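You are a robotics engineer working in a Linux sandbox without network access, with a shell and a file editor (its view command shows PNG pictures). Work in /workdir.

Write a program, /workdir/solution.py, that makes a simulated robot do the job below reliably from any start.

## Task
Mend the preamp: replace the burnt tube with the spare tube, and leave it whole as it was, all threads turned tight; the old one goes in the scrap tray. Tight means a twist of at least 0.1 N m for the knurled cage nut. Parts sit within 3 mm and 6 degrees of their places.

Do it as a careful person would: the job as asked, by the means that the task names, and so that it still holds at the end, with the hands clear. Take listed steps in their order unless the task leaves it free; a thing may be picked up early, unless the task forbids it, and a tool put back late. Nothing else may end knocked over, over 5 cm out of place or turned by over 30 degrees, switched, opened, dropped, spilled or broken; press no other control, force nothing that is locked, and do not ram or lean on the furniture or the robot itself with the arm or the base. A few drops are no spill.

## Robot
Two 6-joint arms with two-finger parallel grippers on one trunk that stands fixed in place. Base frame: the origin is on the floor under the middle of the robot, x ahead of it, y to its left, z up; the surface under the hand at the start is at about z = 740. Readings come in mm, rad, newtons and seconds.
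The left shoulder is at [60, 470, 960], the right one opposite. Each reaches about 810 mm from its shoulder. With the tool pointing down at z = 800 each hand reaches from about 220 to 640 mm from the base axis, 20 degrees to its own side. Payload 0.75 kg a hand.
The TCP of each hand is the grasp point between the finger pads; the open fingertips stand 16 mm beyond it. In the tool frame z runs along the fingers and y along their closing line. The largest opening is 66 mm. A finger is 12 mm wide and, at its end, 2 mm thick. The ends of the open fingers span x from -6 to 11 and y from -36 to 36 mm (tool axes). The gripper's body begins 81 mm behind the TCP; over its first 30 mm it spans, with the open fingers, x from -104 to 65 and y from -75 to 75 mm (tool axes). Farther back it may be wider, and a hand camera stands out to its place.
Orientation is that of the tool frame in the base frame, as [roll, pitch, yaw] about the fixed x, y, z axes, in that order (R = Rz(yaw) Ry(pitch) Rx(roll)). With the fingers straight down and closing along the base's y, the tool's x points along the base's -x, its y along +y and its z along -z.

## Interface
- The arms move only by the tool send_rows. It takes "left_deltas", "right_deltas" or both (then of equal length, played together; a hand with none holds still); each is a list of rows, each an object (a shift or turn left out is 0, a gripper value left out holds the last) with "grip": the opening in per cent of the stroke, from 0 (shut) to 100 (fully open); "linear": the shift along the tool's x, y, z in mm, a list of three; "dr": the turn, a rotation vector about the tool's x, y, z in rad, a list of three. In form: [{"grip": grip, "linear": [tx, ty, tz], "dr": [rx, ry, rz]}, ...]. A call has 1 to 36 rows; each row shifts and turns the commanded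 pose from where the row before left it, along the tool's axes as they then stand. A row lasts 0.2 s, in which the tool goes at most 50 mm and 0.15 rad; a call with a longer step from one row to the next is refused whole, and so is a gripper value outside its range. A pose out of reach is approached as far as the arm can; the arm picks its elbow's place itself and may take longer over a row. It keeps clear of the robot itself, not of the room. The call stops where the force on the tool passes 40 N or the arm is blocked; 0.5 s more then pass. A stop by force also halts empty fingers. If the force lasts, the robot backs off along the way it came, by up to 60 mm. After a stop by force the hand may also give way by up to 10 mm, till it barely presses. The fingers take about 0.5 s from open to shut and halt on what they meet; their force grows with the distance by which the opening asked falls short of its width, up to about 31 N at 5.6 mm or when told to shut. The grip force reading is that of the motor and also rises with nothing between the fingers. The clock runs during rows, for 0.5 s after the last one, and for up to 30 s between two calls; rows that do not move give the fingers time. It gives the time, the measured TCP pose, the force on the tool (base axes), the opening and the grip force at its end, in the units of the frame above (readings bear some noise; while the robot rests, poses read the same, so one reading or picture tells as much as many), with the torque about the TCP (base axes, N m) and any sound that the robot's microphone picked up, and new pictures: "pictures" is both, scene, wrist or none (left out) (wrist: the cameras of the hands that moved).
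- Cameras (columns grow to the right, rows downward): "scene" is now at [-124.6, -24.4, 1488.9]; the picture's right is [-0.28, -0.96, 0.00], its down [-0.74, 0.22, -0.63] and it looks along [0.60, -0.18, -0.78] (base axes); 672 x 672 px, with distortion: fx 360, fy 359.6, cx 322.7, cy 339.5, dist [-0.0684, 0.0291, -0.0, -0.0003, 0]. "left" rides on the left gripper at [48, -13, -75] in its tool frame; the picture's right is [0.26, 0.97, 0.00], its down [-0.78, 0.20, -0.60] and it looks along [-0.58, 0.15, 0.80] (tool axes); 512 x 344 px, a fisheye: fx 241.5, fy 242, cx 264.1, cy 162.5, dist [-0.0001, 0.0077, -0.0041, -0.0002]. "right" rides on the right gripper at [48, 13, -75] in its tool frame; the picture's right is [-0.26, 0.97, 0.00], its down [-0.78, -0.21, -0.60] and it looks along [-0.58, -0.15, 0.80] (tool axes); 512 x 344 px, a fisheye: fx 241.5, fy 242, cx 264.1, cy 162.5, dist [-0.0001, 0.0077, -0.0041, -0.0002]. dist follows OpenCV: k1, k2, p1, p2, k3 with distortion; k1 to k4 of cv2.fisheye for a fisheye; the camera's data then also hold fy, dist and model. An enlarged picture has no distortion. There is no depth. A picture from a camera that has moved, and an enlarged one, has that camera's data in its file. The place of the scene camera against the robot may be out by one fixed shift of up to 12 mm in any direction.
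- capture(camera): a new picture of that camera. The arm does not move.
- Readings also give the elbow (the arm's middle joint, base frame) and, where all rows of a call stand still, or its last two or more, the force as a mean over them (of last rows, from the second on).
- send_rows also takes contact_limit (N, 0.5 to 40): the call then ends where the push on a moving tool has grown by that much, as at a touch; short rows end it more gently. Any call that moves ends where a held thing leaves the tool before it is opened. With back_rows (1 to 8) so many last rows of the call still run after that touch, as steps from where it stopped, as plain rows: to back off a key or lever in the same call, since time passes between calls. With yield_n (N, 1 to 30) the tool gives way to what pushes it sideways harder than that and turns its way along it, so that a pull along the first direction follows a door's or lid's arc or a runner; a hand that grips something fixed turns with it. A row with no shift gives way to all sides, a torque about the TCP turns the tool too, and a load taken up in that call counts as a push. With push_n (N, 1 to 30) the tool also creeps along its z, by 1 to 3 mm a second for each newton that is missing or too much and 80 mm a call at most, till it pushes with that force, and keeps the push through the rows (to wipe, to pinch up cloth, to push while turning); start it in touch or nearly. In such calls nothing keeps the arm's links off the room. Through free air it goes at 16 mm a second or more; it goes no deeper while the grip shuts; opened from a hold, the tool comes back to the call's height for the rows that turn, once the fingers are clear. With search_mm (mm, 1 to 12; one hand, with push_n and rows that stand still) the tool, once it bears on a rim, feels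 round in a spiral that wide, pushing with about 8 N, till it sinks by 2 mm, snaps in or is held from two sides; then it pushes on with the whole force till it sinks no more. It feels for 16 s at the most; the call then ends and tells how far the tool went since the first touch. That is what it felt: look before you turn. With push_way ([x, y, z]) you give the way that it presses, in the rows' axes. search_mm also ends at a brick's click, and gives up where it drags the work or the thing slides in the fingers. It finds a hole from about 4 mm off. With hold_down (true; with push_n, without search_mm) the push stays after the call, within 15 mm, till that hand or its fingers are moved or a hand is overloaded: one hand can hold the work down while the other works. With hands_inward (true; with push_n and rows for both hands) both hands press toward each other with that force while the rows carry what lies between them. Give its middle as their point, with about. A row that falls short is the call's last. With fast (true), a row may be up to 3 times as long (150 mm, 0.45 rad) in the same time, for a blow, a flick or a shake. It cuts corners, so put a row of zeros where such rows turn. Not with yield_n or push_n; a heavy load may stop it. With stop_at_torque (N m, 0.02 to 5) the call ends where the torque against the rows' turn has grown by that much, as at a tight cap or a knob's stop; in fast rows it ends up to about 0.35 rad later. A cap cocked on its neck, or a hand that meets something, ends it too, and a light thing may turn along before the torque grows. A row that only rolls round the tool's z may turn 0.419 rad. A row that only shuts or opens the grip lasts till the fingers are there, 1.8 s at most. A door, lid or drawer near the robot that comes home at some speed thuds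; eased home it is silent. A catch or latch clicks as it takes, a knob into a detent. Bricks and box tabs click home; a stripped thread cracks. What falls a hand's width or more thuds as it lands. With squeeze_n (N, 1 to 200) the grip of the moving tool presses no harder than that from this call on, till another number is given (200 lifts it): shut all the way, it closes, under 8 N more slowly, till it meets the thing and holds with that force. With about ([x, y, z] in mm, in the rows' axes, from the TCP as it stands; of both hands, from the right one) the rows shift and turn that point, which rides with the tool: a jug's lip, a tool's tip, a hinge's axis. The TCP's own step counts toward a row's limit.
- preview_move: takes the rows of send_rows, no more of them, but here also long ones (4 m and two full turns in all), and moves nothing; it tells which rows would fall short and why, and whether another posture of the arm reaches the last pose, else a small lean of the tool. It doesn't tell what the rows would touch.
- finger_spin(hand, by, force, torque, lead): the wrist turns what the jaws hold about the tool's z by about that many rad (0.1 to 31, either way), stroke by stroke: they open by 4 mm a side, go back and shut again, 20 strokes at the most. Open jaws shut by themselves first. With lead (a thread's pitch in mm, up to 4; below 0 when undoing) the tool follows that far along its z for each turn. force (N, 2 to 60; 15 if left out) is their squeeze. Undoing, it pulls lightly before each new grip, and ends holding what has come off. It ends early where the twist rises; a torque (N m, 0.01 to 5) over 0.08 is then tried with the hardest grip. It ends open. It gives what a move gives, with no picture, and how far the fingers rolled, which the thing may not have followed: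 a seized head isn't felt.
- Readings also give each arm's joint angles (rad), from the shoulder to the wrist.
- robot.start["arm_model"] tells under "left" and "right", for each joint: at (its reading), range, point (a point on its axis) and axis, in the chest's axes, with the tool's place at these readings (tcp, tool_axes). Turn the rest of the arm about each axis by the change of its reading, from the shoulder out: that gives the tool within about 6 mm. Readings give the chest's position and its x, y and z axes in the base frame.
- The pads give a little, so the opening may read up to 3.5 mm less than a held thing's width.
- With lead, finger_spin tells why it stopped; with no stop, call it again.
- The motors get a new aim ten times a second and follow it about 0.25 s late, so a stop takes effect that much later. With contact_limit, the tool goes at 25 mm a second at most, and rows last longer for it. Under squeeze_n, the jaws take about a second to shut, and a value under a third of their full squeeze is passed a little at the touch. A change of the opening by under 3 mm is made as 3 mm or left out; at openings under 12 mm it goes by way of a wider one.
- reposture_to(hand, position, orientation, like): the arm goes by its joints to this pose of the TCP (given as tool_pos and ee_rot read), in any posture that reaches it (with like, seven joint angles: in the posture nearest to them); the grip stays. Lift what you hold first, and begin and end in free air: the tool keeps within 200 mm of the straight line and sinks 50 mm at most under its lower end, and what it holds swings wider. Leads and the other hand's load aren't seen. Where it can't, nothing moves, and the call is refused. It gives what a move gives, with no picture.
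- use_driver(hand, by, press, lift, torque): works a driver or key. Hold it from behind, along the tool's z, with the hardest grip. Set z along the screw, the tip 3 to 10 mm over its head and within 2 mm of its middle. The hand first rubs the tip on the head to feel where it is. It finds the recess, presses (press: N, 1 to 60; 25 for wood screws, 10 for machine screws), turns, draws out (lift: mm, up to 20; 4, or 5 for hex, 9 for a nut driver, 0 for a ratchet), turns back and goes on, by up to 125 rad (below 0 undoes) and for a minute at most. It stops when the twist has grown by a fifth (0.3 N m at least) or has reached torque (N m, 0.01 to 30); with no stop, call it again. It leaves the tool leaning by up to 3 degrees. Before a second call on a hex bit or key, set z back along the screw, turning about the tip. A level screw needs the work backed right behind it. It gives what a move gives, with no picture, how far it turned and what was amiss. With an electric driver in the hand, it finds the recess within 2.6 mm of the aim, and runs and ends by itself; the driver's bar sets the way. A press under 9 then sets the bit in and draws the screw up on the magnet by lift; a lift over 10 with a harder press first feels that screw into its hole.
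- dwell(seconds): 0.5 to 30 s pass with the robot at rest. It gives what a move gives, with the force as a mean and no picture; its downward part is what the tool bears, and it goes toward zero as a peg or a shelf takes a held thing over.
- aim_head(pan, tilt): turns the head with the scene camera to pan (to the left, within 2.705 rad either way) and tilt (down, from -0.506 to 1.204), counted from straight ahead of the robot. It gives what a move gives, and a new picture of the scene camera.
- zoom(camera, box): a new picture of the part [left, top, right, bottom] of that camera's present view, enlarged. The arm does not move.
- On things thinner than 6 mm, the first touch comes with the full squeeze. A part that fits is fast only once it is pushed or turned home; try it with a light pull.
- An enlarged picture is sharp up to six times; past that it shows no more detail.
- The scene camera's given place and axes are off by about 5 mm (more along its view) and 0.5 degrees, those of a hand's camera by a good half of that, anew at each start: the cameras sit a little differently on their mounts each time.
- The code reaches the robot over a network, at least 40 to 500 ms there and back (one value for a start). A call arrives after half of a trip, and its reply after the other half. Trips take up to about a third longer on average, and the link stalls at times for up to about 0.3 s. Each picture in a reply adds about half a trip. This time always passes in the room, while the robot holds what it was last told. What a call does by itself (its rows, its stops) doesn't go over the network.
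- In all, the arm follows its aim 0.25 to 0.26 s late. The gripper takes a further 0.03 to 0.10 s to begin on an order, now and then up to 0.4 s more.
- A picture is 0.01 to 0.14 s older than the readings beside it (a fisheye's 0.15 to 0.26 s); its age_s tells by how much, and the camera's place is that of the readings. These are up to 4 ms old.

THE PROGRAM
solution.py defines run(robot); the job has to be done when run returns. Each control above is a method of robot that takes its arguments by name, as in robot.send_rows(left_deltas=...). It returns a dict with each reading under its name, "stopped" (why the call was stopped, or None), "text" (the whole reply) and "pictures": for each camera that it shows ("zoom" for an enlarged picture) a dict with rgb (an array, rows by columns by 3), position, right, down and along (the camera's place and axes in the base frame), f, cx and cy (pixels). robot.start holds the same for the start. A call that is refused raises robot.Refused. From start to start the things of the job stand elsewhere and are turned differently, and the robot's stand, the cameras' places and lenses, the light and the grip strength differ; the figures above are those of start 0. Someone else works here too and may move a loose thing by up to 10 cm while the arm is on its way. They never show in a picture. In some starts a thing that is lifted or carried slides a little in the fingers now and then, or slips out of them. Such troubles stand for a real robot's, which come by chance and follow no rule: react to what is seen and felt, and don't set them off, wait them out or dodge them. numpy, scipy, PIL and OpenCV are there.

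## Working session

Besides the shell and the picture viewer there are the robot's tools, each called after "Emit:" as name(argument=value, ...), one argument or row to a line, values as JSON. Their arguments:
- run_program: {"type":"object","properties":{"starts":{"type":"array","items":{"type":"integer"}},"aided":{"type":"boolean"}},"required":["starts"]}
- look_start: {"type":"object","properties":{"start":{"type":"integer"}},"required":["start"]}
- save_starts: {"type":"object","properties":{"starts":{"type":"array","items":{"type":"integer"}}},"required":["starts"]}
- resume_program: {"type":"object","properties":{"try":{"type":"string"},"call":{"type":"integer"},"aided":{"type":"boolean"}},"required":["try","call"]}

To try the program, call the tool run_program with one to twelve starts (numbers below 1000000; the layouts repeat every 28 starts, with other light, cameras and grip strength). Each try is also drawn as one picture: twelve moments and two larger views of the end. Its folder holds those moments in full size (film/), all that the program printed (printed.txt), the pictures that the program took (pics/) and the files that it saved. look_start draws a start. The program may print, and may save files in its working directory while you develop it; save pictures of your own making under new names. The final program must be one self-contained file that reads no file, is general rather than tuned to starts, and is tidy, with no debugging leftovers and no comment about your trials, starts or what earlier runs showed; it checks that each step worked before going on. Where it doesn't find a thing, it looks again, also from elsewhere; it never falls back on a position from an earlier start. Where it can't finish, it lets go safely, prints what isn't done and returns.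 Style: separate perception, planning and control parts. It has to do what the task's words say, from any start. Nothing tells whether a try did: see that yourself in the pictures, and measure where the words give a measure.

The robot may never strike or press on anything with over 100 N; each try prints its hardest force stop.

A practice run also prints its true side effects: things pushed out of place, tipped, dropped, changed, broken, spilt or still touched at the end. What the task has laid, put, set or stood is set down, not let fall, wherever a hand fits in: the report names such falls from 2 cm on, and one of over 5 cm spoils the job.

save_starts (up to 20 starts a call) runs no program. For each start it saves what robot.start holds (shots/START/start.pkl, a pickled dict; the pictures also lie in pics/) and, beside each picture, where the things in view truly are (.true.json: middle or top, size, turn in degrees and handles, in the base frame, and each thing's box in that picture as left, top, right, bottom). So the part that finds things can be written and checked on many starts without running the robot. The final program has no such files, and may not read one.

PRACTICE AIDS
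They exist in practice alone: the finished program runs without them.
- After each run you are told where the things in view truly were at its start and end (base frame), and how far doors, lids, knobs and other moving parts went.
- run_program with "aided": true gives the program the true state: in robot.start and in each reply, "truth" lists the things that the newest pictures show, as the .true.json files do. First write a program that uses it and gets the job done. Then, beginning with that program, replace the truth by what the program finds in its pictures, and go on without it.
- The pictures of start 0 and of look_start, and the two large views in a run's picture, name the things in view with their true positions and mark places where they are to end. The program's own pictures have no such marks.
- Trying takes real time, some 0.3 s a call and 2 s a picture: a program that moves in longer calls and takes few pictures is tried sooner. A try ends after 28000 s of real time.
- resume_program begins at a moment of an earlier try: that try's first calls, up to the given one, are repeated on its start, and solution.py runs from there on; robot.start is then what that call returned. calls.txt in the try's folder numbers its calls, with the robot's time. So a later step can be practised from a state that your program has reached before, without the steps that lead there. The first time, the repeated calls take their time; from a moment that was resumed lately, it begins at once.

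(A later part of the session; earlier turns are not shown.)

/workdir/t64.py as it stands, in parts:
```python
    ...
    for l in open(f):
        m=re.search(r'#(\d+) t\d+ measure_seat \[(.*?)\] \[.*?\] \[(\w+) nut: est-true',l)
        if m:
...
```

Emit:
run_program(
  starts=[27,406,407,420,421,422,423,424,425,426],
  aided=true,
)

```text
start 27: the program ran to its end; ended at 979 s after 495 calls; force stops 0; side effects: none; picture: runs/058_start27/film.png
truly, at the start (base frame, mm): clamp bar middle [457.0, 60.0, 868.0], turned -90.0 degrees; tube cage middle [457.0, 60.0, 841.0], turned -90.0 degrees; left tube middle [457.0, 107.0, 830.0], turned -90.0 degrees; spare tube middle [544.0, 241.0, 754.0], turned 1.0 degrees; right tube middle [457.0, 13.0, 830.0], turned -90.0 degrees; knurled cage nut middle [457.0, 148.0, 881.0], turned -90.0 degrees; knurled cage nut middle [457.0, -28.0, 881.0], turned -90.0 degrees; burnt tube middle [457.0, 60.0, 830.0], turned -90.0 degrees; scrap tray top [492.0, -179.0, 744.0], turned -113.0 degrees; tube stand middle [330.0, 287.0, 749.0], turned -111.0 degrees; tube preamp middle [495.0, 60.0, 811.0], turned -90.0 degrees; scrap tray middle [492.0, -179.0, 753.0], turned -113.0 degrees
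truly, at the end (base frame, mm): clamp bar middle [494.0, 58.0, 794.0], turned -82.0 degrees; tube cage middle [442.0, 543.0, 790.0], turned 180.0 degrees; left tube middle [456.0, 107.0, 830.0], turned -90.0 degrees; spare tube middle [456.0, 60.0, 830.0], turned 152.0 degrees; right tube middle [456.0, 13.0, 830.0], turned -90.0 degrees; knurled cage nut middle [320.0, 105.0, 746.0], turned -169.0 degrees; knurled cage nut middle [319.0, -49.0, 746.0], turned -120.0 degrees; burnt tube middle [493.0, -177.0, 758.0], turned 161.0 degrees; scrap tray top [492.0, -179.0, 744.0], turned -113.0 degrees; tube stand middle [330.0, 287.0, 749.0], turned -111.0 degrees; purple t-shirt middle [492.0, 734.0, 766.0], its own corners (two of the hem, then the upper outer ends) [[510.0, 726.0, 741.0], [476.0, 785.0, 741.0], [454.0, 821.0, 745.0], [558.0, 661.0, 741.0]], the middle of its top edge [492.0, 849.0, 741.0], 24% lying open
fit the clamp bar: the clamp bar does not show in its place.
take the clamp bar off: the clamp bar is not between the fingers.
take the clamp bar off: no hand could get at the clamp bar.
take the clamp bar off: no hand could get at the clamp bar.
take the clamp bar off: no hand could get at the clamp bar.
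take the clamp bar off: no hand could get at the clamp bar.
LEFT 6

start 406: the program ran to its end; ended at 1101 s after 458 calls; force stops 0; side effects: none; picture: runs/058_start406/film.png
truly, at the start (base frame, mm): clamp bar middle [457.0, 110.0, 868.0], turned -90.0 degrees; tube cage middle [457.0, 110.0, 841.0], turned -90.0 degrees; left tube middle [457.0, 157.0, 830.0], turned -90.0 degrees; spare tube middle [419.0, 290.0, 754.0], turned 111.0 degrees; right tube middle [457.0, 63.0, 830.0], turned -90.0 degrees; knurled cage nut middle [457.0, 198.0, 881.0], turned -90.0 degrees; knurled cage nut middle [457.0, 22.0, 881.0], turned -90.0 degrees; burnt tube middle [457.0, 110.0, 830.0], turned -90.0 degrees; scrap tray top [416.0, -148.0, 744.0], turned -93.0 degrees; scrap tray middle [416.0, -148.0, 753.0], turned -93.0 degrees; tube stand middle [311.0, 237.0, 749.0], turned -96.0 degrees; tube preamp middle [495.0, 110.0, 811.0], turned -90.0 degrees
truly, at the end (base frame, mm): clamp bar middle [502.0, 112.0, 794.0], turned -82.0 degrees; tube cage middle [469.0, 575.0, 790.0], turned 180.0 degrees; left tube middle [457.0, 157.0, 830.0], turned -90.0 degrees; spare tube middle [456.0, 110.0, 830.0], turned 152.0 degrees; right tube middle [456.0, 63.0, 830.0], turned -90.0 degrees; knurled cage nut middle [315.0, 12.0, 746.0], turned -167.0 degrees; knurled cage nut middle [316.0, 100.0, 746.0], turned -132.0 degrees; burnt tube middle [421.0, -146.0, 758.0], turned 30.0 degrees; scrap tray top [416.0, -148.0, 744.0], turned -93.0 degrees
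fit the clamp bar: the clamp bar does not show in its place.
take the clamp bar off: no hand could get at the clamp bar.
take the clamp bar off: no hand could get at the clamp bar.
take the clamp bar off: no hand could get at the clamp bar.
take the clamp bar off: no hand could get at the clamp bar.
take the clamp bar off: no hand could get at the clamp bar.
LEFT 6

start 407: the program ran to its end; ended at 1154 s after 649 calls; force stops 0; side effects: none; picture: runs/058_start407/film.png
truly, at the start (base frame, mm): clamp bar middle [407.0, 10.0, 868.0], turned -90.0 degrees; tube cage middle [407.0, 10.0, 841.0], turned -90.0 degrees; left tube middle [407.0, 57.0, 830.0], turned -90.0 degrees; spare tube middle [303.0, 150.0, 754.0], turned -62.0 degrees; right tube middle [407.0, -37.0, 830.0], turned -90.0 degrees; knurled cage nut middle [407.0, 98.0, 881.0], turned -90.0 degrees; knurled cage nut middle [407.0, -78.0, 881.0], turned -90.0 degrees; burnt tube middle [407.0, 10.0, 830.0], turned -90.0 degrees; scrap tray top [557.0, -191.0, 744.0], turned -82.0 degrees; tube preamp middle [445.0, 10.0, 811.0], turned -90.0 degrees; scrap tray middle [557.0, -191.0, 753.0], turned -82.0 degrees; tube stand middle [341.0, 272.0, 749.0], turned -53.0 degrees
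truly, at the end (base frame, mm): clamp bar middle [407.0, 11.0, 868.0], turned -90.0 degrees; tube cage middle [407.0, 10.0, 841.0], turned -90.0 degrees; left tube middle [407.0, 57.0, 830.0], turned -90.0 degrees; spare tube middle [407.0, 10.0, 830.0], turned 155.0 degrees; right tube middle [407.0, -37.0, 830.0], turned -90.0 degrees; knurled cage nut middle [407.0, 98.0, 881.0], turned -44.0 degrees; knurled cage nut middle [456.0, -5.0, 796.0], turned 176.0 degrees; burnt tube middle [561.0, -191.0, 758.0], turned -16.0 degrees; scrap tray top [557.0, -191.0, 744.0], turned -82.0 degrees; purple t-shirt middle [442.0, 684.0, 766.0], its own corners (two of the hem, then the upper outer ends) [[460.0, 676.0, 741.0], [426.0, 735.0, 741.0], [404.0, 771.0, 745.0], [508.0, 611.0, 741.0]], the middle of its top edge [442.0, 799.0, 741.0], 24% lying open; tube stand middle [341.0, 272.0, 749.0], turned -53.0 degrees
screw the right nut tight: the nut has been dropped on purpose.
take the right nut off: no hand could get at the right nut.
take the right nut off: no hand could get at the right nut.
take the right nut off: no hand could get at the right nut.
take the right nut off: no hand could get at the right nut.
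take the right nut off: no hand could get at the right nut.
LEFT 6

start 420: the program ran to its end; ended at 1595 s after 871 calls; force stops 0; side effects: none; picture: runs/058_start420/film.png
truly, at the start (base frame, mm): clamp bar middle [357.0, -40.0, 868.0], turned -90.0 degrees; tube cage middle [357.0, -40.0, 841.0], turned -90.0 degrees; left tube middle [357.0, 7.0, 830.0], turned -90.0 degrees; spare tube middle [206.0, 57.0, 754.0], turned 8.0 degrees; right tube middle [357.0, -87.0, 830.0], turned -90.0 degrees; knurled cage nut middle [357.0, 48.0, 881.0], turned -90.0 degrees; knurled cage nut middle [357.0, -128.0, 881.0], turned -90.0 degrees; burnt tube middle [357.0, -40.0, 830.0], turned -90.0 degrees; scrap tray top [463.0, -255.0, 744.0], turned -96.0 degrees; tube preamp middle [395.0, -40.0, 811.0], turned -90.0 degrees; tube stand middle [429.0, 227.0, 749.0], turned -117.0 degrees; scrap tray middle [463.0, -255.0, 753.0], turned -96.0 degrees; preamp leaflet middle [670.0, 56.0, 873.0], turned -102.0 degrees
truly, at the end (base frame, mm): clamp bar middle [356.0, -39.0, 868.0], turned -91.0 degrees; tube cage middle [356.0, -40.0, 841.0], turned -91.0 degrees; left tube middle [357.0, 7.0, 830.0], turned -91.0 degrees; spare tube middle [356.0, -40.0, 830.0], turned -149.0 degrees; right tube middle [356.0, -87.0, 830.0], turned -91.0 degrees; knurled cage nut middle [357.0, 48.0, 881.0], turned 177.0 degrees; knurled cage nut middle [355.0, -128.0, 881.0], turned -139.0 degrees; burnt tube middle [467.0, -253.0, 758.0], turned -11.0 degrees; scrap tray top [463.0, -255.0, 744.0], turned -96.0 degrees; purple t-shirt middle [392.0, 634.0, 766.0], its own corners (two of the hem, then the upper outer ends) [[410.0,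 626.0, 741.0], [376.0, 685.0, 741.0], [354.0, 721.0, 745.0], [458.0, 561.0, 741.0]], the middle of its top edge [391.0, 749.0, 741.0], 24% lying open
screw the right nut tight: the nut has been dropped on purpose.
LEFT 0

start 421: the program ran to its end; ended at 1698 s after 1085 calls; force stops 0; side effects: none; picture: runs/058_start421/film.png
truly, at the start (base frame, mm): clamp bar middle [407.0, 60.0, 868.0], turned -90.0 degrees; tube cage middle [407.0, 60.0, 841.0], turned -90.0 degrees; left tube middle [407.0, 107.0, 830.0], turned -90.0 degrees; spare tube middle [347.0, 368.0, 754.0], turned -138.0 degrees; right tube middle [407.0, 13.0, 830.0], turned -90.0 degrees; knurled cage nut middle [407.0, 148.0, 881.0], turned -90.0 degrees; knurled cage nut middle [407.0, -28.0, 881.0], turned -90.0 degrees; burnt tube middle [407.0, 60.0, 830.0], turned -90.0 degrees; scrap tray top [455.0, -174.0, 744.0], turned -77.0 degrees; tube preamp middle [445.0, 60.0, 811.0], turned -90.0 degrees; tube stand middle [418.0, 239.0, 749.0], turned -53.0 degrees; scrap tray middle [455.0, -174.0, 753.0], turned -77.0 degrees
truly, at the end (base frame, mm): clamp bar middle [406.0, 61.0, 868.0], turned -90.0 degrees; tube cage middle [407.0, 60.0, 841.0], turned -91.0 degrees; left tube middle [407.0, 107.0, 830.0], turned -90.0 degrees; spare tube middle [407.0, 60.0, 830.0], turned 155.0 degrees; right tube middle [406.0, 13.0, 830.0], turned -90.0 degrees; knurled cage nut middle [407.0, 148.0, 881.0], turned -100.0 degrees; knurled cage nut middle [406.0, -28.0, 881.0], turned -135.0 degrees; burnt tube middle [451.0, -166.0, 758.0], turned -164.0 degrees; scrap tray top [455.0, -173.0, 744.0], turned -77.0 degrees; purple t-shirt middle [442.0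, 734.0, 766.0], its own corners (two of the hem, then the upper outer ends) [[460.0, 726.0, 741.0], [426.0, 785.0, 741.0], [404.0, 821.0, 745.0], [508.0, 661.0, 741.0]], the middle of its top edge [442.0, 849.0, 741.0], 24% lying open
take the cage off: the cage has slipped out of the fingers.
take the left nut off: the left nut is not where it was.
screw the left nut tight: the thread of the left nut does not take
screw the right nut tight: the right nut has slipped out of the fi
LEFT 0

start 422: the program ran to its end; ended at 1708 s after 1185 calls; force stops 0; side effects: none; picture: runs/058_start422/film.png
truly, at the start (base frame, mm): clamp bar middle [457.0, 60.0, 868.0], turned -90.0 degrees; tube cage middle [457.0, 60.0, 841.0], turned -90.0 degrees; left tube middle [457.0, 107.0, 830.0], turned -90.0 degrees; spare tube middle [441.0, 367.0, 754.0], turned 161.0 degrees; right tube middle [457.0, 13.0, 830.0], turned -90.0 degrees; knurled cage nut middle [457.0, 148.0, 881.0], turned -90.0 degrees; knurled cage nut middle [457.0, -28.0, 881.0], turned -90.0 degrees; burnt tube middle [457.0, 60.0, 830.0], turned -90.0 degrees; scrap tray top [490.0, -153.0, 744.0], turned -123.0 degrees; tube preamp middle [495.0, 60.0, 811.0], turned -90.0 degrees; tube stand middle [424.0, 235.0, 749.0], turned -60.0 degrees; scrap tray middle [490.0, -153.0, 753.0], turned -123.0 degrees
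truly, at the end (base frame, mm): clamp bar middle [457.0, 60.0, 868.0], turned -90.0 degrees; tube cage middle [457.0, 59.0, 841.0], turned -90.0 degrees; left tube middle [457.0, 107.0, 830.0], turned -90.0 degrees; spare tube middle [457.0, 60.0, 830.0], turned 154.0 degrees; right tube middle [457.0, 13.0, 830.0], turned -90.0 degrees; knurled cage nut middle [457.0, 148.0, 881.0], turned 25.0 degrees; knurled cage nut middle [457.0, -28.0, 881.0], turned -1.0 degrees; burnt tube middle [491.0, -143.0, 758.0], turned 147.0 degrees; scrap tray top [490.0, -152.0, 744.0], turned -123.0 degrees; purple t-shirt middle [492.0, 734.0, 766.0], its own corners (two of the hem, then the upper outer ends) [[510.0, 726.0, 741.0], [476.0, 785.0, 741.0], [454.0, 821.0, 745.0], [558.0, 661.0, 741.0]], the middle of its top edge [492.0, 849.0, 741.0], 24% lying open
screw the left nut tight: the thread of the left nut does not take
screw the left nut tight: the thread of the left nut does not take
screw the left nut tight: the thread of the left nut does not take
screw the left nut tight: the thread of the left nut does not take
LEFT 0

start 423: the program ran to its end; ended at 1576 s after 798 calls; force stops 1, the hardest at 49 N; side effects: none; picture: runs/058_start423/film.png
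truly, at the start (base frame, mm): clamp bar middle [457.0, 60.0, 868.0], turned -90.0 degrees; tube cage middle [457.0, 60.0, 841.0], turned -90.0 degrees; left tube middle [457.0, 107.0, 830.0], turned -90.0 degrees; spare tube middle [347.0, 64.0, 754.0], turned -9.0 degrees; right tube middle [457.0, 13.0, 830.0], turned -90.0 degrees; knurled cage nut middle [457.0, 148.0, 881.0], turned -90.0 degrees; knurled cage nut middle [457.0, -28.0, 881.0], turned -90.0 degrees; burnt tube middle [457.0, 60.0, 830.0], turned -90.0 degrees; scrap tray top [424.0, -205.0, 744.0], turned -52.0 degrees; scrap tray middle [424.0, -205.0, 753.0], turned -52.0 degrees; tube preamp middle [495.0, 60.0, 811.0], turned -90.0 degrees; tube stand middle [298.0, 246.0, 749.0], turned -87.0 degrees
truly, at the end (base frame, mm): clamp bar middle [457.0, 61.0, 868.0], turned -90.0 degrees; tube cage middle [457.0, 60.0, 841.0], turned -90.0 degrees; left tube middle [457.0, 107.0, 830.0], turned -90.0 degrees; spare tube middle [457.0, 60.0, 830.0], turned 154.0 degrees; right tube middle [457.0, 13.0, 830.0], turned -90.0 degrees; knurled cage nut middle [457.0, 148.0, 881.0], turned -133.0 degrees; knurled cage nut middle [532.0, 56.0, 800.0], turned -67.0 degrees; burnt tube middle [424.0, -203.0, 758.0], turned -140.0 degrees; scrap tray top [424.0, -205.0, 744.0], turned -52.0 degrees; purple t-shirt middle [492.0, 734.0, 766.0], its own corners (two of the hem, then the upper outer ends) [[510.0, 727.0, 741.0], [475.0, 785.0, 741.0], [454.0, 821.0, 745.0], [558.0, 661.0, 741.0]], the middle of its top edge [491.0, 849.0, 741.0], 24% lying open; tube stand middle [298.0, 246.0, 749.0], turned -87.0 degrees
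take the left nut off: the left nut is not where it was.
screw the right nut tight: the nut has been dropped on purpose.
take the right nut off: no hand could get at the right nut.
take the right nut off: no hand could get at the right nut.
take the right nut off: no hand could get at the right nut.
take the right nut off: no hand could get at the right nut.
LEFT 6

start 424: the program ran to its end; ended at 1316 s after 908 calls; force stops 2, the hardest at 46 N; side effects: none; picture: runs/058_start424/film.png
truly, at the start (base frame, mm): clamp bar middle [407.0, 60.0, 868.0], turned -90.0 degrees; tube cage middle [407.0, 60.0, 841.0], turned -90.0 degrees; left tube middle [407.0, 107.0, 830.0], turned -90.0 degrees; spare tube middle [543.0, 279.0, 754.0], turned 82.0 degrees; right tube middle [407.0, 13.0, 830.0], turned -90.0 degrees; knurled cage nut middle [407.0, 148.0, 881.0], turned -90.0 degrees; knurled cage nut middle [407.0, -28.0, 881.0], turned -90.0 degrees; burnt tube middle [407.0, 60.0, 830.0], turned -90.0 degrees; scrap tray top [383.0, -178.0, 744.0], turned -68.0 degrees; scrap tray middle [383.0, -178.0, 753.0], turned -68.0 degrees; tube preamp middle [445.0, 60.0, 811.0], turned -90.0 degrees; tube stand middle [308.0, 214.0, 749.0], turned -88.0 degrees
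truly, at the end (base frame, mm): clamp bar middle [406.0, 60.0, 868.0], turned -90.0 degrees; tube cage middle [407.0, 60.0, 841.0], turned -90.0 degrees; left tube middle [407.0, 107.0, 830.0], turned -90.0 degrees; spare tube middle [407.0, 60.0, 830.0], turned 153.0 degrees; right tube middle [406.0, 13.0, 830.0], turned -90.0 degrees; knurled cage nut middle [407.0, 148.0, 881.0], turned -26.0 degrees; knurled cage nut middle [406.0, -28.0, 881.0], turned -40.0 degrees; burnt tube middle [383.0, -173.0, 758.0], turned -150.0 degrees; scrap tray top [383.0, -178.0, 744.0], turned -68.0 degrees; purple t-shirt middle [442.0, 734.0, 766.0], its own corners (two of the hem, then the upper outer ends) [[460.0, 726.0, 741.0], [425.0, 785.0, 741.0], [404.0, 821.0, 745.0], [508.0, 661.0, 741.0]], the middle of its top edge [441.0, 849.0, 741.0], 24% lying open
screw the left nut tight: the left nut has slipped out of the fing
LEFT 0

start 425: the program ran to its end; ended at 1623 s after 1063 calls; force stops 0; side effects: none; picture: runs/058_start425/film.png
truly, at the start (base frame, mm): clamp bar middle [407.0, 60.0, 868.0], turned -90.0 degrees; tube cage middle [407.0, 60.0, 841.0], turned -90.0 degrees; left tube middle [407.0, 107.0, 830.0], turned -90.0 degrees; spare tube middle [298.0, 188.0, 754.0], turned -137.0 degrees; right tube middle [407.0, 13.0, 830.0], turned -90.0 degrees; knurled cage nut middle [407.0, 148.0, 881.0], turned -90.0 degrees; knurled cage nut middle [407.0, -28.0, 881.0], turned -90.0 degrees; burnt tube middle [407.0, 60.0, 830.0], turned -90.0 degrees; scrap tray top [410.0, -167.0, 744.0], turned -86.0 degrees; scrap tray middle [410.0, -167.0, 753.0], turned -86.0 degrees; tube preamp middle [445.0, 60.0, 811.0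], turned -90.0 degrees; tube stand middle [421.0, 244.0, 749.0], turned -77.0 degrees; preamp leaflet middle [678.0, 165.0, 873.0], turned -91.0 degrees
truly, at the end (base frame, mm): clamp bar middle [406.0, 60.0, 868.0], turned -90.0 degrees; tube cage middle [406.0, 61.0, 841.0], turned -91.0 degrees; left tube middle [407.0, 107.0, 830.0], turned -91.0 degrees; spare tube middle [406.0, 60.0, 830.0], turned 166.0 degrees; right tube middle [406.0, 13.0, 830.0], turned -91.0 degrees; knurled cage nut middle [407.0, 148.0, 881.0], turned 59.0 degrees; knurled cage nut middle [405.0, -28.0, 881.0], turned 0.0 degrees; burnt tube middle [411.0, -156.0, 758.0], turned -154.0 degrees; scrap tray top [410.0, -167.0, 744.0], turned -86.0 degrees; purple t-shirt middle [442.0, 734.0, 766.0], its own corners (two of the hem, then the upper outer ends) [[460.0, 726.0, 741.0], [426.0, 785.0, 741.0], [404.0, 821.0, 745.0], [508.0, 661.0, 741.0]], the middle of its top edge [442.0, 849.0, 741.0], 24% lying open
screw the left nut tight: the thread of the left nut does not take
screw the left nut tight: the left nut is not where it was.
LEFT 0

start 426: the program ran to its end; ended at 2113 s after 1390 calls; force stops 1, the hardest at 40 N; side effects: none; picture: runs/058_start426/film.png
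truly, at the start (base frame, mm): clamp bar middle [457.0, -40.0, 868.0], turned -90.0 degrees; tube cage middle [457.0, -40.0, 841.0], turned -90.0 degrees; left tube middle [457.0, 7.0, 830.0], turned -90.0 degrees; spare tube middle [301.0, -60.0, 754.0], turned -73.0 degrees; right tube middle [457.0, -87.0, 830.0], turned -90.0 degrees; knurled cage nut middle [457.0, 48.0, 881.0], turned -90.0 degrees; knurled cage nut middle [457.0, -128.0, 881.0], turned -90.0 degrees; burnt tube middle [457.0, -40.0, 830.0], turned -90.0 degrees; scrap tray top [430.0, -237.0, 744.0], turned -85.0 degrees; scrap tray middle [430.0, -237.0, 753.0], turned -85.0 degrees; tube stand middle [430.0, 232.0, 749.0], turned -105.0 degrees; tube preamp middle [495.0, -40.0, 811.0], turned -90.0 degrees
truly, at the end (base frame, mm): clamp bar middle [457.0, -41.0, 868.0], turned -90.0 degrees; tube cage middle [456.0, -41.0, 841.0], turned -90.0 degrees; left tube middle [456.0, 7.0, 830.0], turned -90.0 degrees; spare tube middle [456.0, -40.0, 830.0], turned 160.0 degrees; right tube middle [456.0, -87.0, 830.0], turned -90.0 degrees; knurled cage nut middle [456.0, 48.0, 881.0], turned -53.0 degrees; knurled cage nut middle [456.0, -128.0, 881.0], turned -4.0 degrees; burnt tube middle [435.0, -232.0, 758.0], turned -4.0 degrees; scrap tray top [430.0, -237.0, 744.0], turned -85.0 degrees; purple t-shirt middle [492.0, 634.0, 766.0], its own corners (two of the hem, then the upper outer ends) [[510.0, 626.0, 741.0], [476.0, 685.0, 741.0], [454.0, 721.0, 745.0], [558.0, 561.0, 741.0]], the middle of its top edge [492.0, 749.0, 741.0], 24% lying open
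screw the left nut tight: the thread of the left nut does not take
screw the left nut tight: the thread of the left nut does not take
screw the left nut tight: the thread of the left nut does not take
screw the left nut tight: the thread of the left nut does not take
screw the left nut tight: the thread of the left nut does not take
screw the left nut tight: the thread of the left nut does not take
LEFT 0
```

```bash
cd /workdir
for s in 27 406 407 420 421 422 423 424 425 426; do echo "-- $s: $(grep -h 'INJECTED\|block places\|ON SIDE' runs/058_start$s/log.txt | tr '\n' ';' | sed 's/INJECTED //g')"; done; for s in 422 426; do echo "== $s"; awk '/INJECTED faces/{f=1} f' runs/058_start$s/log.txt | grep "=====\|Setback\|plan_carry\|find_fallen\|ON SIDE" | sed 's/Setback while trying to screw the left nut tight://; s/plan_carry left nut//; s/est-true//; s/  */ /g' | cut -c1-135 | head -36; done
```

```text
-- 27: miss;
-- 406: miss;
-- 407: aside;deck;
-- 420: aside;faces;ON SIDE;deck;
-- 421: roll;aside;faces;ON SIDE;
-- 422: roll;aside;faces;ON SIDE;
-- 423: block;block places 6;faces;ON SIDE;deck;
-- 424: block;block places 6;aside;faces;ON SIDE;
-- 425: block;block places 6;faces;ON SIDE;
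-- 426: faces;ON SIDE;
== 422
 #456 t658 l 11.0: [320. 86. 753.] lean 45 az 86 camup e2.0 r1.6 -> [344. 162. 759.] lean 45 az -150 camdn e1.8 r-1.0
 #456 t658 l 23.6: [319. 77. 756.] lean 0 az -180 camdn e1.6 r-0.0 -> [320. 225. 756.] lean 0 az -180 camdn e2.1 r-0.0
===== find_fallen left nut
 #489 t710 find_fallen left nut True askew True edge False [-114. 115. 10.] [left nut: [-1.7 3.7 -0.3] tilt 90.0/90 yaw 29.8/121.0 true
 #490 t710 find_fallen left nut True askew True edge False [-112. 112. 10.] [left nut: [ 0.7 0.6 -0.3] tilt 90.0/90 yaw 118.8/121.0 tru
ON SIDE
===== remove left nut
 #492 t710 l 4.4: [352. 171. 759.] lean 0 az 34 camdn e1.8 r-0.0 -> [321. 103. 759.] lean 0 az -180 camdn e1.7 r-0.0
===== find_fallen left nut
 #527 t770 find_fallen left nut True askew True edge False [-146. 57. 10.] [left nut: [-2.1 4.3 -0.4] tilt 90.0/90 yaw -153.6/-59.0 tru
 #528 t770 find_fallen left nut True askew True edge False [-144. 54. 10.] [left nut: [ 0.4 1.1 -0.3] tilt 90.0/90 yaw -58.6/-59.0 true
===== remove left nut
 #530 t770 l 8.6: [315. 108. 759.] lean 45 az -149 camdn e1.6 r-0.9 -> [328. 289. 753.] lean 45 az 30 camup e1.8 r0.5
===== fasten left nut
 #554 t811 l 1.1: [322. 284. 756.] lean 0 az -180 camdn e2.2 r-0.0 -> [320. 75. 756.] lean 0 az -180 camdn e1.6 r-0.0
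 the thread of the left nut does not take.
===== recover
===== fasten left nut
 #629 t901 l 0.6: [321. 105. 756.] lean 0 az -180 camdn e1.7 r-0.0 -> [320. 194. 756.] lean 0 az -180 camdn e2.0 r-0.0
 the thread of the left nut does not take.
===== recover
===== fasten left nut
 #711 t1020 l 0.5: [322. 194. 756.] lean 0 az -180 camdn e2.0 r-0.0 -> [320. 75. 756.] lean 0 az -180 camdn e1.6 r-0.0
 the thread of the left nut does not take.
===== recover
===== fasten left nut
 #792 t1121 l 0.6: [320. 74. 756.] lean 0 az -180 camdn e1.5 r-0.0 -> [320. 165. 756.] lean 0 az -180 camdn e1.9 r-0.0
 the thread of the left nut does not take.
===== recover
===== fasten left nut
 #853 t1210 l 30.8: [317. 162. 756.] lean 45 az -135 camdn e1.7 r-0.8 -> [470. 394. 758.] lean 34 az -90 camup e1.7 r-0.6
 #853 t1210 l 62.3: [322. 165. 756.] lean 0 az -180 camdn e1.9 r-0.0 -> [410. 344. 756.] lean 0 az -180 camdn e2.0 r-0.0
===== find_fallen left nut
 #885 t1269 find_fallen left nut True askew True edge False [ 6. 342. 10.] [left nut: [ 1.9 -0.8 -0.3] tilt 90.0/90 yaw -178.8/180.0 tr
 #886 t1269 find_fallen left nut True askew True edge False [ 5. 342. 10.] [left nut: [ 1.8 -0.8 -0.3] tilt 90.0/90 yaw 1.5/180.0 true 
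 #887 t1269 l 7.5: [471. 406. 759.] lean 45 az 91 camdn e1.8 r0.9 -> [315. 217. 753.] lean 45 az -120 camup e1.8 r-0.7
== 426
 #453 t715 l 11.1: [322. 115. 753.] lean 45 az 79 camup e2.0 r1.4 -> [317. 219. 759.] lean 45 az -120 camdn e1.8 r-0.7
 #453 t715 l 24.2: [320. 105. 756.] lean 0 az -180 camdn e1.6 r-0.0 -> [320. 225. 756.] lean 0 az -180 camdn e2.0 r-0.0
===== find_fallen left nut
 #485 t770 find_fallen left nut True askew True edge False [-132. 268. 10.] [left nut: [ 1.4 0.5 -0.3] tilt 90.0/90 yaw 150.9/150.0 tru
 #486 t770 find_fallen left nut True askew True edge False [-132. 268. 10.] [left nut: [ 1.5 0.6 -0.3] tilt 90.0/90 yaw -29.2/150.0 tru
ON SIDE
===== remove left nut
 #488 t770 l 3.6: [320. 226. 759.] lean 0 az 88 camdn e2.0 r-0.0 -> [320. 103. 759.] lean 0 az -180 camdn e1.6 r-0.0
===== find_fallen left nut
 #520 t824 find_fallen left nut True askew True edge False [-131. 148. 10.] [left nut: [-0.3 1.8 -0.3] tilt 90.0/90 yaw 4.4/90.0 true [
 #521 t824 find_fallen left nut True askew True edge False [-131. 146. 10.] [left nut: [ 0.1 -0.2 -0.3] tilt 90.0/90 yaw 89.5/90.0 true
===== remove left nut
 #523 t824 l 12.1: [325. 106. 759.] lean 46 az 11 camdn e1.1 r0.5 -> [315. 246. 753.] lean 45 az -120 camup e1.9 r-0.8
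===== fasten left nut
 #548 t878 l 0.5: [321. 194. 756.] lean 0 az -180 camdn e1.9 r-0.0 -> [320. 75. 756.] lean 0 az -180 camdn e1.5 r-0.0
 the thread of the left nut does not take.
===== recover
===== fasten left nut
 #639 t993 l 0.7: [319. 75. 756.] lean 0 az -180 camdn e1.5 r-0.0 -> [320. 165. 756.] lean 0 az -180 camdn e1.9 r-0.0
 the thread of the left nut does not take.
===== recover
===== fasten left nut
 #701 t1091 l 0.6: [322. 164. 756.] lean 0 az -180 camdn e1.9 r-0.0 -> [320. 75. 756.] lean 0 az -180 camdn e1.5 r-0.0
 the thread of the left nut does not take.
===== recover
===== fasten left nut
 #795 t1212 l 0.7: [319. 76. 756.] lean 0 az -180 camdn e1.5 r-0.0 -> [320. 165. 756.] lean 0 az -180 camdn e1.9 r-0.0
 the thread of the left nut does not take.
===== recover
===== fasten left nut
 #886 t1344 l 0.6: [319. 166. 756.] lean 0 az -180 camdn e1.9 r-0.0 -> [320. 75. 756.] lean 0 az -180 camdn e1.5 r-0.0
 the thread of the left nut does not take.
===== recover
===== fasten left nut
 #973 t1456 l 0.7: [321. 76. 756.] lean 0 az -180 camdn e1.5 r-0.0 -> [320. 165. 756.] lean 0 az -180 camdn e1.9 r-0.0
 the thread of the left nut does not take.
```

```bash
cd /workdir && awk '/^  #548 /{f=1} /^  #639 /{f=0} f' runs/058_start426/log.txt | grep -v "fit#\|CHECKP" | sed 's/est-true//; s/  */ /g; s/left nut: //' | cut -c1-150 | sed -n '8,48p'; grep -c "does not take" runs/058_start426/log.txt
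```

```text
 #557 t891 clasp open 18.8 sq 33.5 [[ 2.1 -0.5 0. ] tilt 0.0/180 yaw -29.9/-102.0 true [327.0, 195.0, 746.0]]
 #558 t893 glide True miss [-0.2 -1.9 0.1] [-0.1 0. -0.2] F [-1.7 -1.4 -9.4]
 #560 t894 measure_hold True open 18.8 [[ 2.4 -0.2 -1.8] tilt 0.5/180 yaw -40.9/-102.0 true [328.0, 196.0, 793.0]]
 #561 t902 go left [448. 47. 928.] miss [-0.8 2.6 2.4] [-0.3 -0. 0.1] q [ 0.83 0.84 0.7 -0.04 1.51 2.8 ]
 #563 t903 measure_hold True open 18.8 [[-0.4 -0.3 -0.9] tilt 6.3/175 yaw 115.0/54.0 true [458.0, 46.0, 913.0]]
 #565 t905 glide True miss [ 1.5 -0.5 3.8] [-0.1 -0.3 -0.1] F [-7.2 6.6 0.1]
 #567 t906 measure_hold True open 18.8 [[-0.3 0.1 -2.1] tilt 4.5/176 yaw 115.3/55.0 true [456.0, 48.0, 893.0]]
 #575 t915 settle [ 0.3 -0.7 2.5] [ 0.3 0.5 -0. ]
 #576 t916 glide True miss [ 1.2 -0.8 1.4] [-0.1 -0.4 -0.1] F [-21.1 22. -4.6]
 #577 t918 press [-0. -0. -5.] -> 3.4 open 18.8 F [-3.6 5. 10.3]
 #578 t919 press [0. 0. 3.] -> 11.4 open 18.8 F [ 10.6 -10.7 -3.2]
 #579 t920 roll -0.00 -> 2.80 open 18.8 T 0.04 pos [447.74 47.51 901.89]
 #580 t921 glide True miss [-0.2 0. -1. ] [0.1 0.2 0. ] F [ 7.2 -5.9 -5.4]
 #582 t922 measure_hold True open 18.8 [[-0.5 0.7 -1.3] tilt 4.6/177 yaw 115.2/54.0 true [458.0, 47.0, 898.0]]
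 #590 t931 settle [ 1.5 -0.9 2.5] [-0.2 -0.3 0.1]
 #591 t933 glide True miss [-0. -0.6 2.3] [-0.3 -0.4 -0.3] F [-21.8 22.1 -2.1]
 #592 t934 press [-0. -0. -6.5] -> 2.5 open 18.6 F [ 2.4 -2.8 17.2]
 #593 t935 press [0. 0. 3.] -> 11.9 open 18.6 F [ 3.3 -2.8 -6.2]
 #594 t936 roll -0.00 -> 2.80 open 18.6 T 0.07 pos [450.1 45.44 904.2 ]
 #595 t937 glide True miss [-0.4 -0.6 -1.8] [-0.1 0.1 0.2] F [ 22.8 -24.4 1.6]
 #597 t939 measure_hold True open 18.6 [[-0.5 -0.3 -1. ] tilt 3.8/178 yaw 115.0/54.0 true [458.0, 49.0, 898.0]]
 #605 t947 settle [-1.1 1.2 -1.3] [-0.5 -0.4 -0. ]
 #606 t949 glide True miss [ 0.6 -0.2 -2.2] [0.4 0.3 0. ] F [ 23.8 -25.1 1.1]
 #607 t950 press [-0. -0. -8.] -> 7.2 open 18.6 F [ 4.5 -0.8 14.5]
 #608 t952 press [0. 0. 3.] -> 5.1 open 18.6 F [ -2.8 2. -10.2]
 #609 t953 press [0. 0. 3.] -> 17.1 open 18.6 F [ 20.9 -21.2 1.1]
 #610 t954 roll -0.01 -> 2.81 open 18.6 T -0.05 pos [450.79 43.57 913.79]
 #611 t956 glide True miss [ 0.2 1.3 -1.9] [ 0.4 0.3 -0.1] F [-7.1 6. 0.9]
 #613 t957 measure_hold True open 18.6 [[-1.1 0.1 -1.2] tilt 3.8/178 yaw 115.2/53.0 true [458.0, 46.0, 898.0]]
 #621 t965 settle [ 0.5 -0.3 2.3] [-0. 0.1 -0. ]
 #622 t967 glide True miss [ 1. -1.3 -0.6] [ 0. -0.1 -0.1] F [-18.2 17.1 -2.1]
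 #623 t968 press [-0. -0. -8.] -> 5.8 open 18.6 F [-10.2 11.9 11. ]
 #624 t970 press [0. 0. 3.] -> 10.7 open 18.6 F [-0.9 1.4 -8.1]
 #625 t971 press [0. 0. 3.] -> 11.5 open 18.6 F [-2.7 1.7 -8.4]
 #626 t972 roll 0.00 -> 2.80 open 18.6 T -0.02 pos [454.18 42. 916.23]
 #627 t978 go left [320. 76. 802.] miss [0.5 1. 1. ] [-0.1 -0.3 0.2] q [ 0.97 0.64 1.5 -0. 1.02 1.44]
 #629 t979 measure_hold True open 18.6 [[ 1.8 -0.3 -1.6] tilt 0.4/179 yaw 29.8/-32.0 true [326.0, 77.0, 790.0]]
 #630 t981 glide True miss [-0.9 -2.5 -0.8] [-0.2 0.2 -0.1] F [ 1.8 -3.6 5. ]
 #631 t983 glide True miss [ 0.7 0.3 -0.1] [ 0. 0. -0.] F [-6.7 11.5 7.8]
 #633 t986 glide True miss [-0.7 -0.7 0.4] [-0.1 0.2 0.2] F [-0.4 1.6 -8.1]
Setback while trying to screw the left nut tight: the thread of the left nut does not take.
6
```

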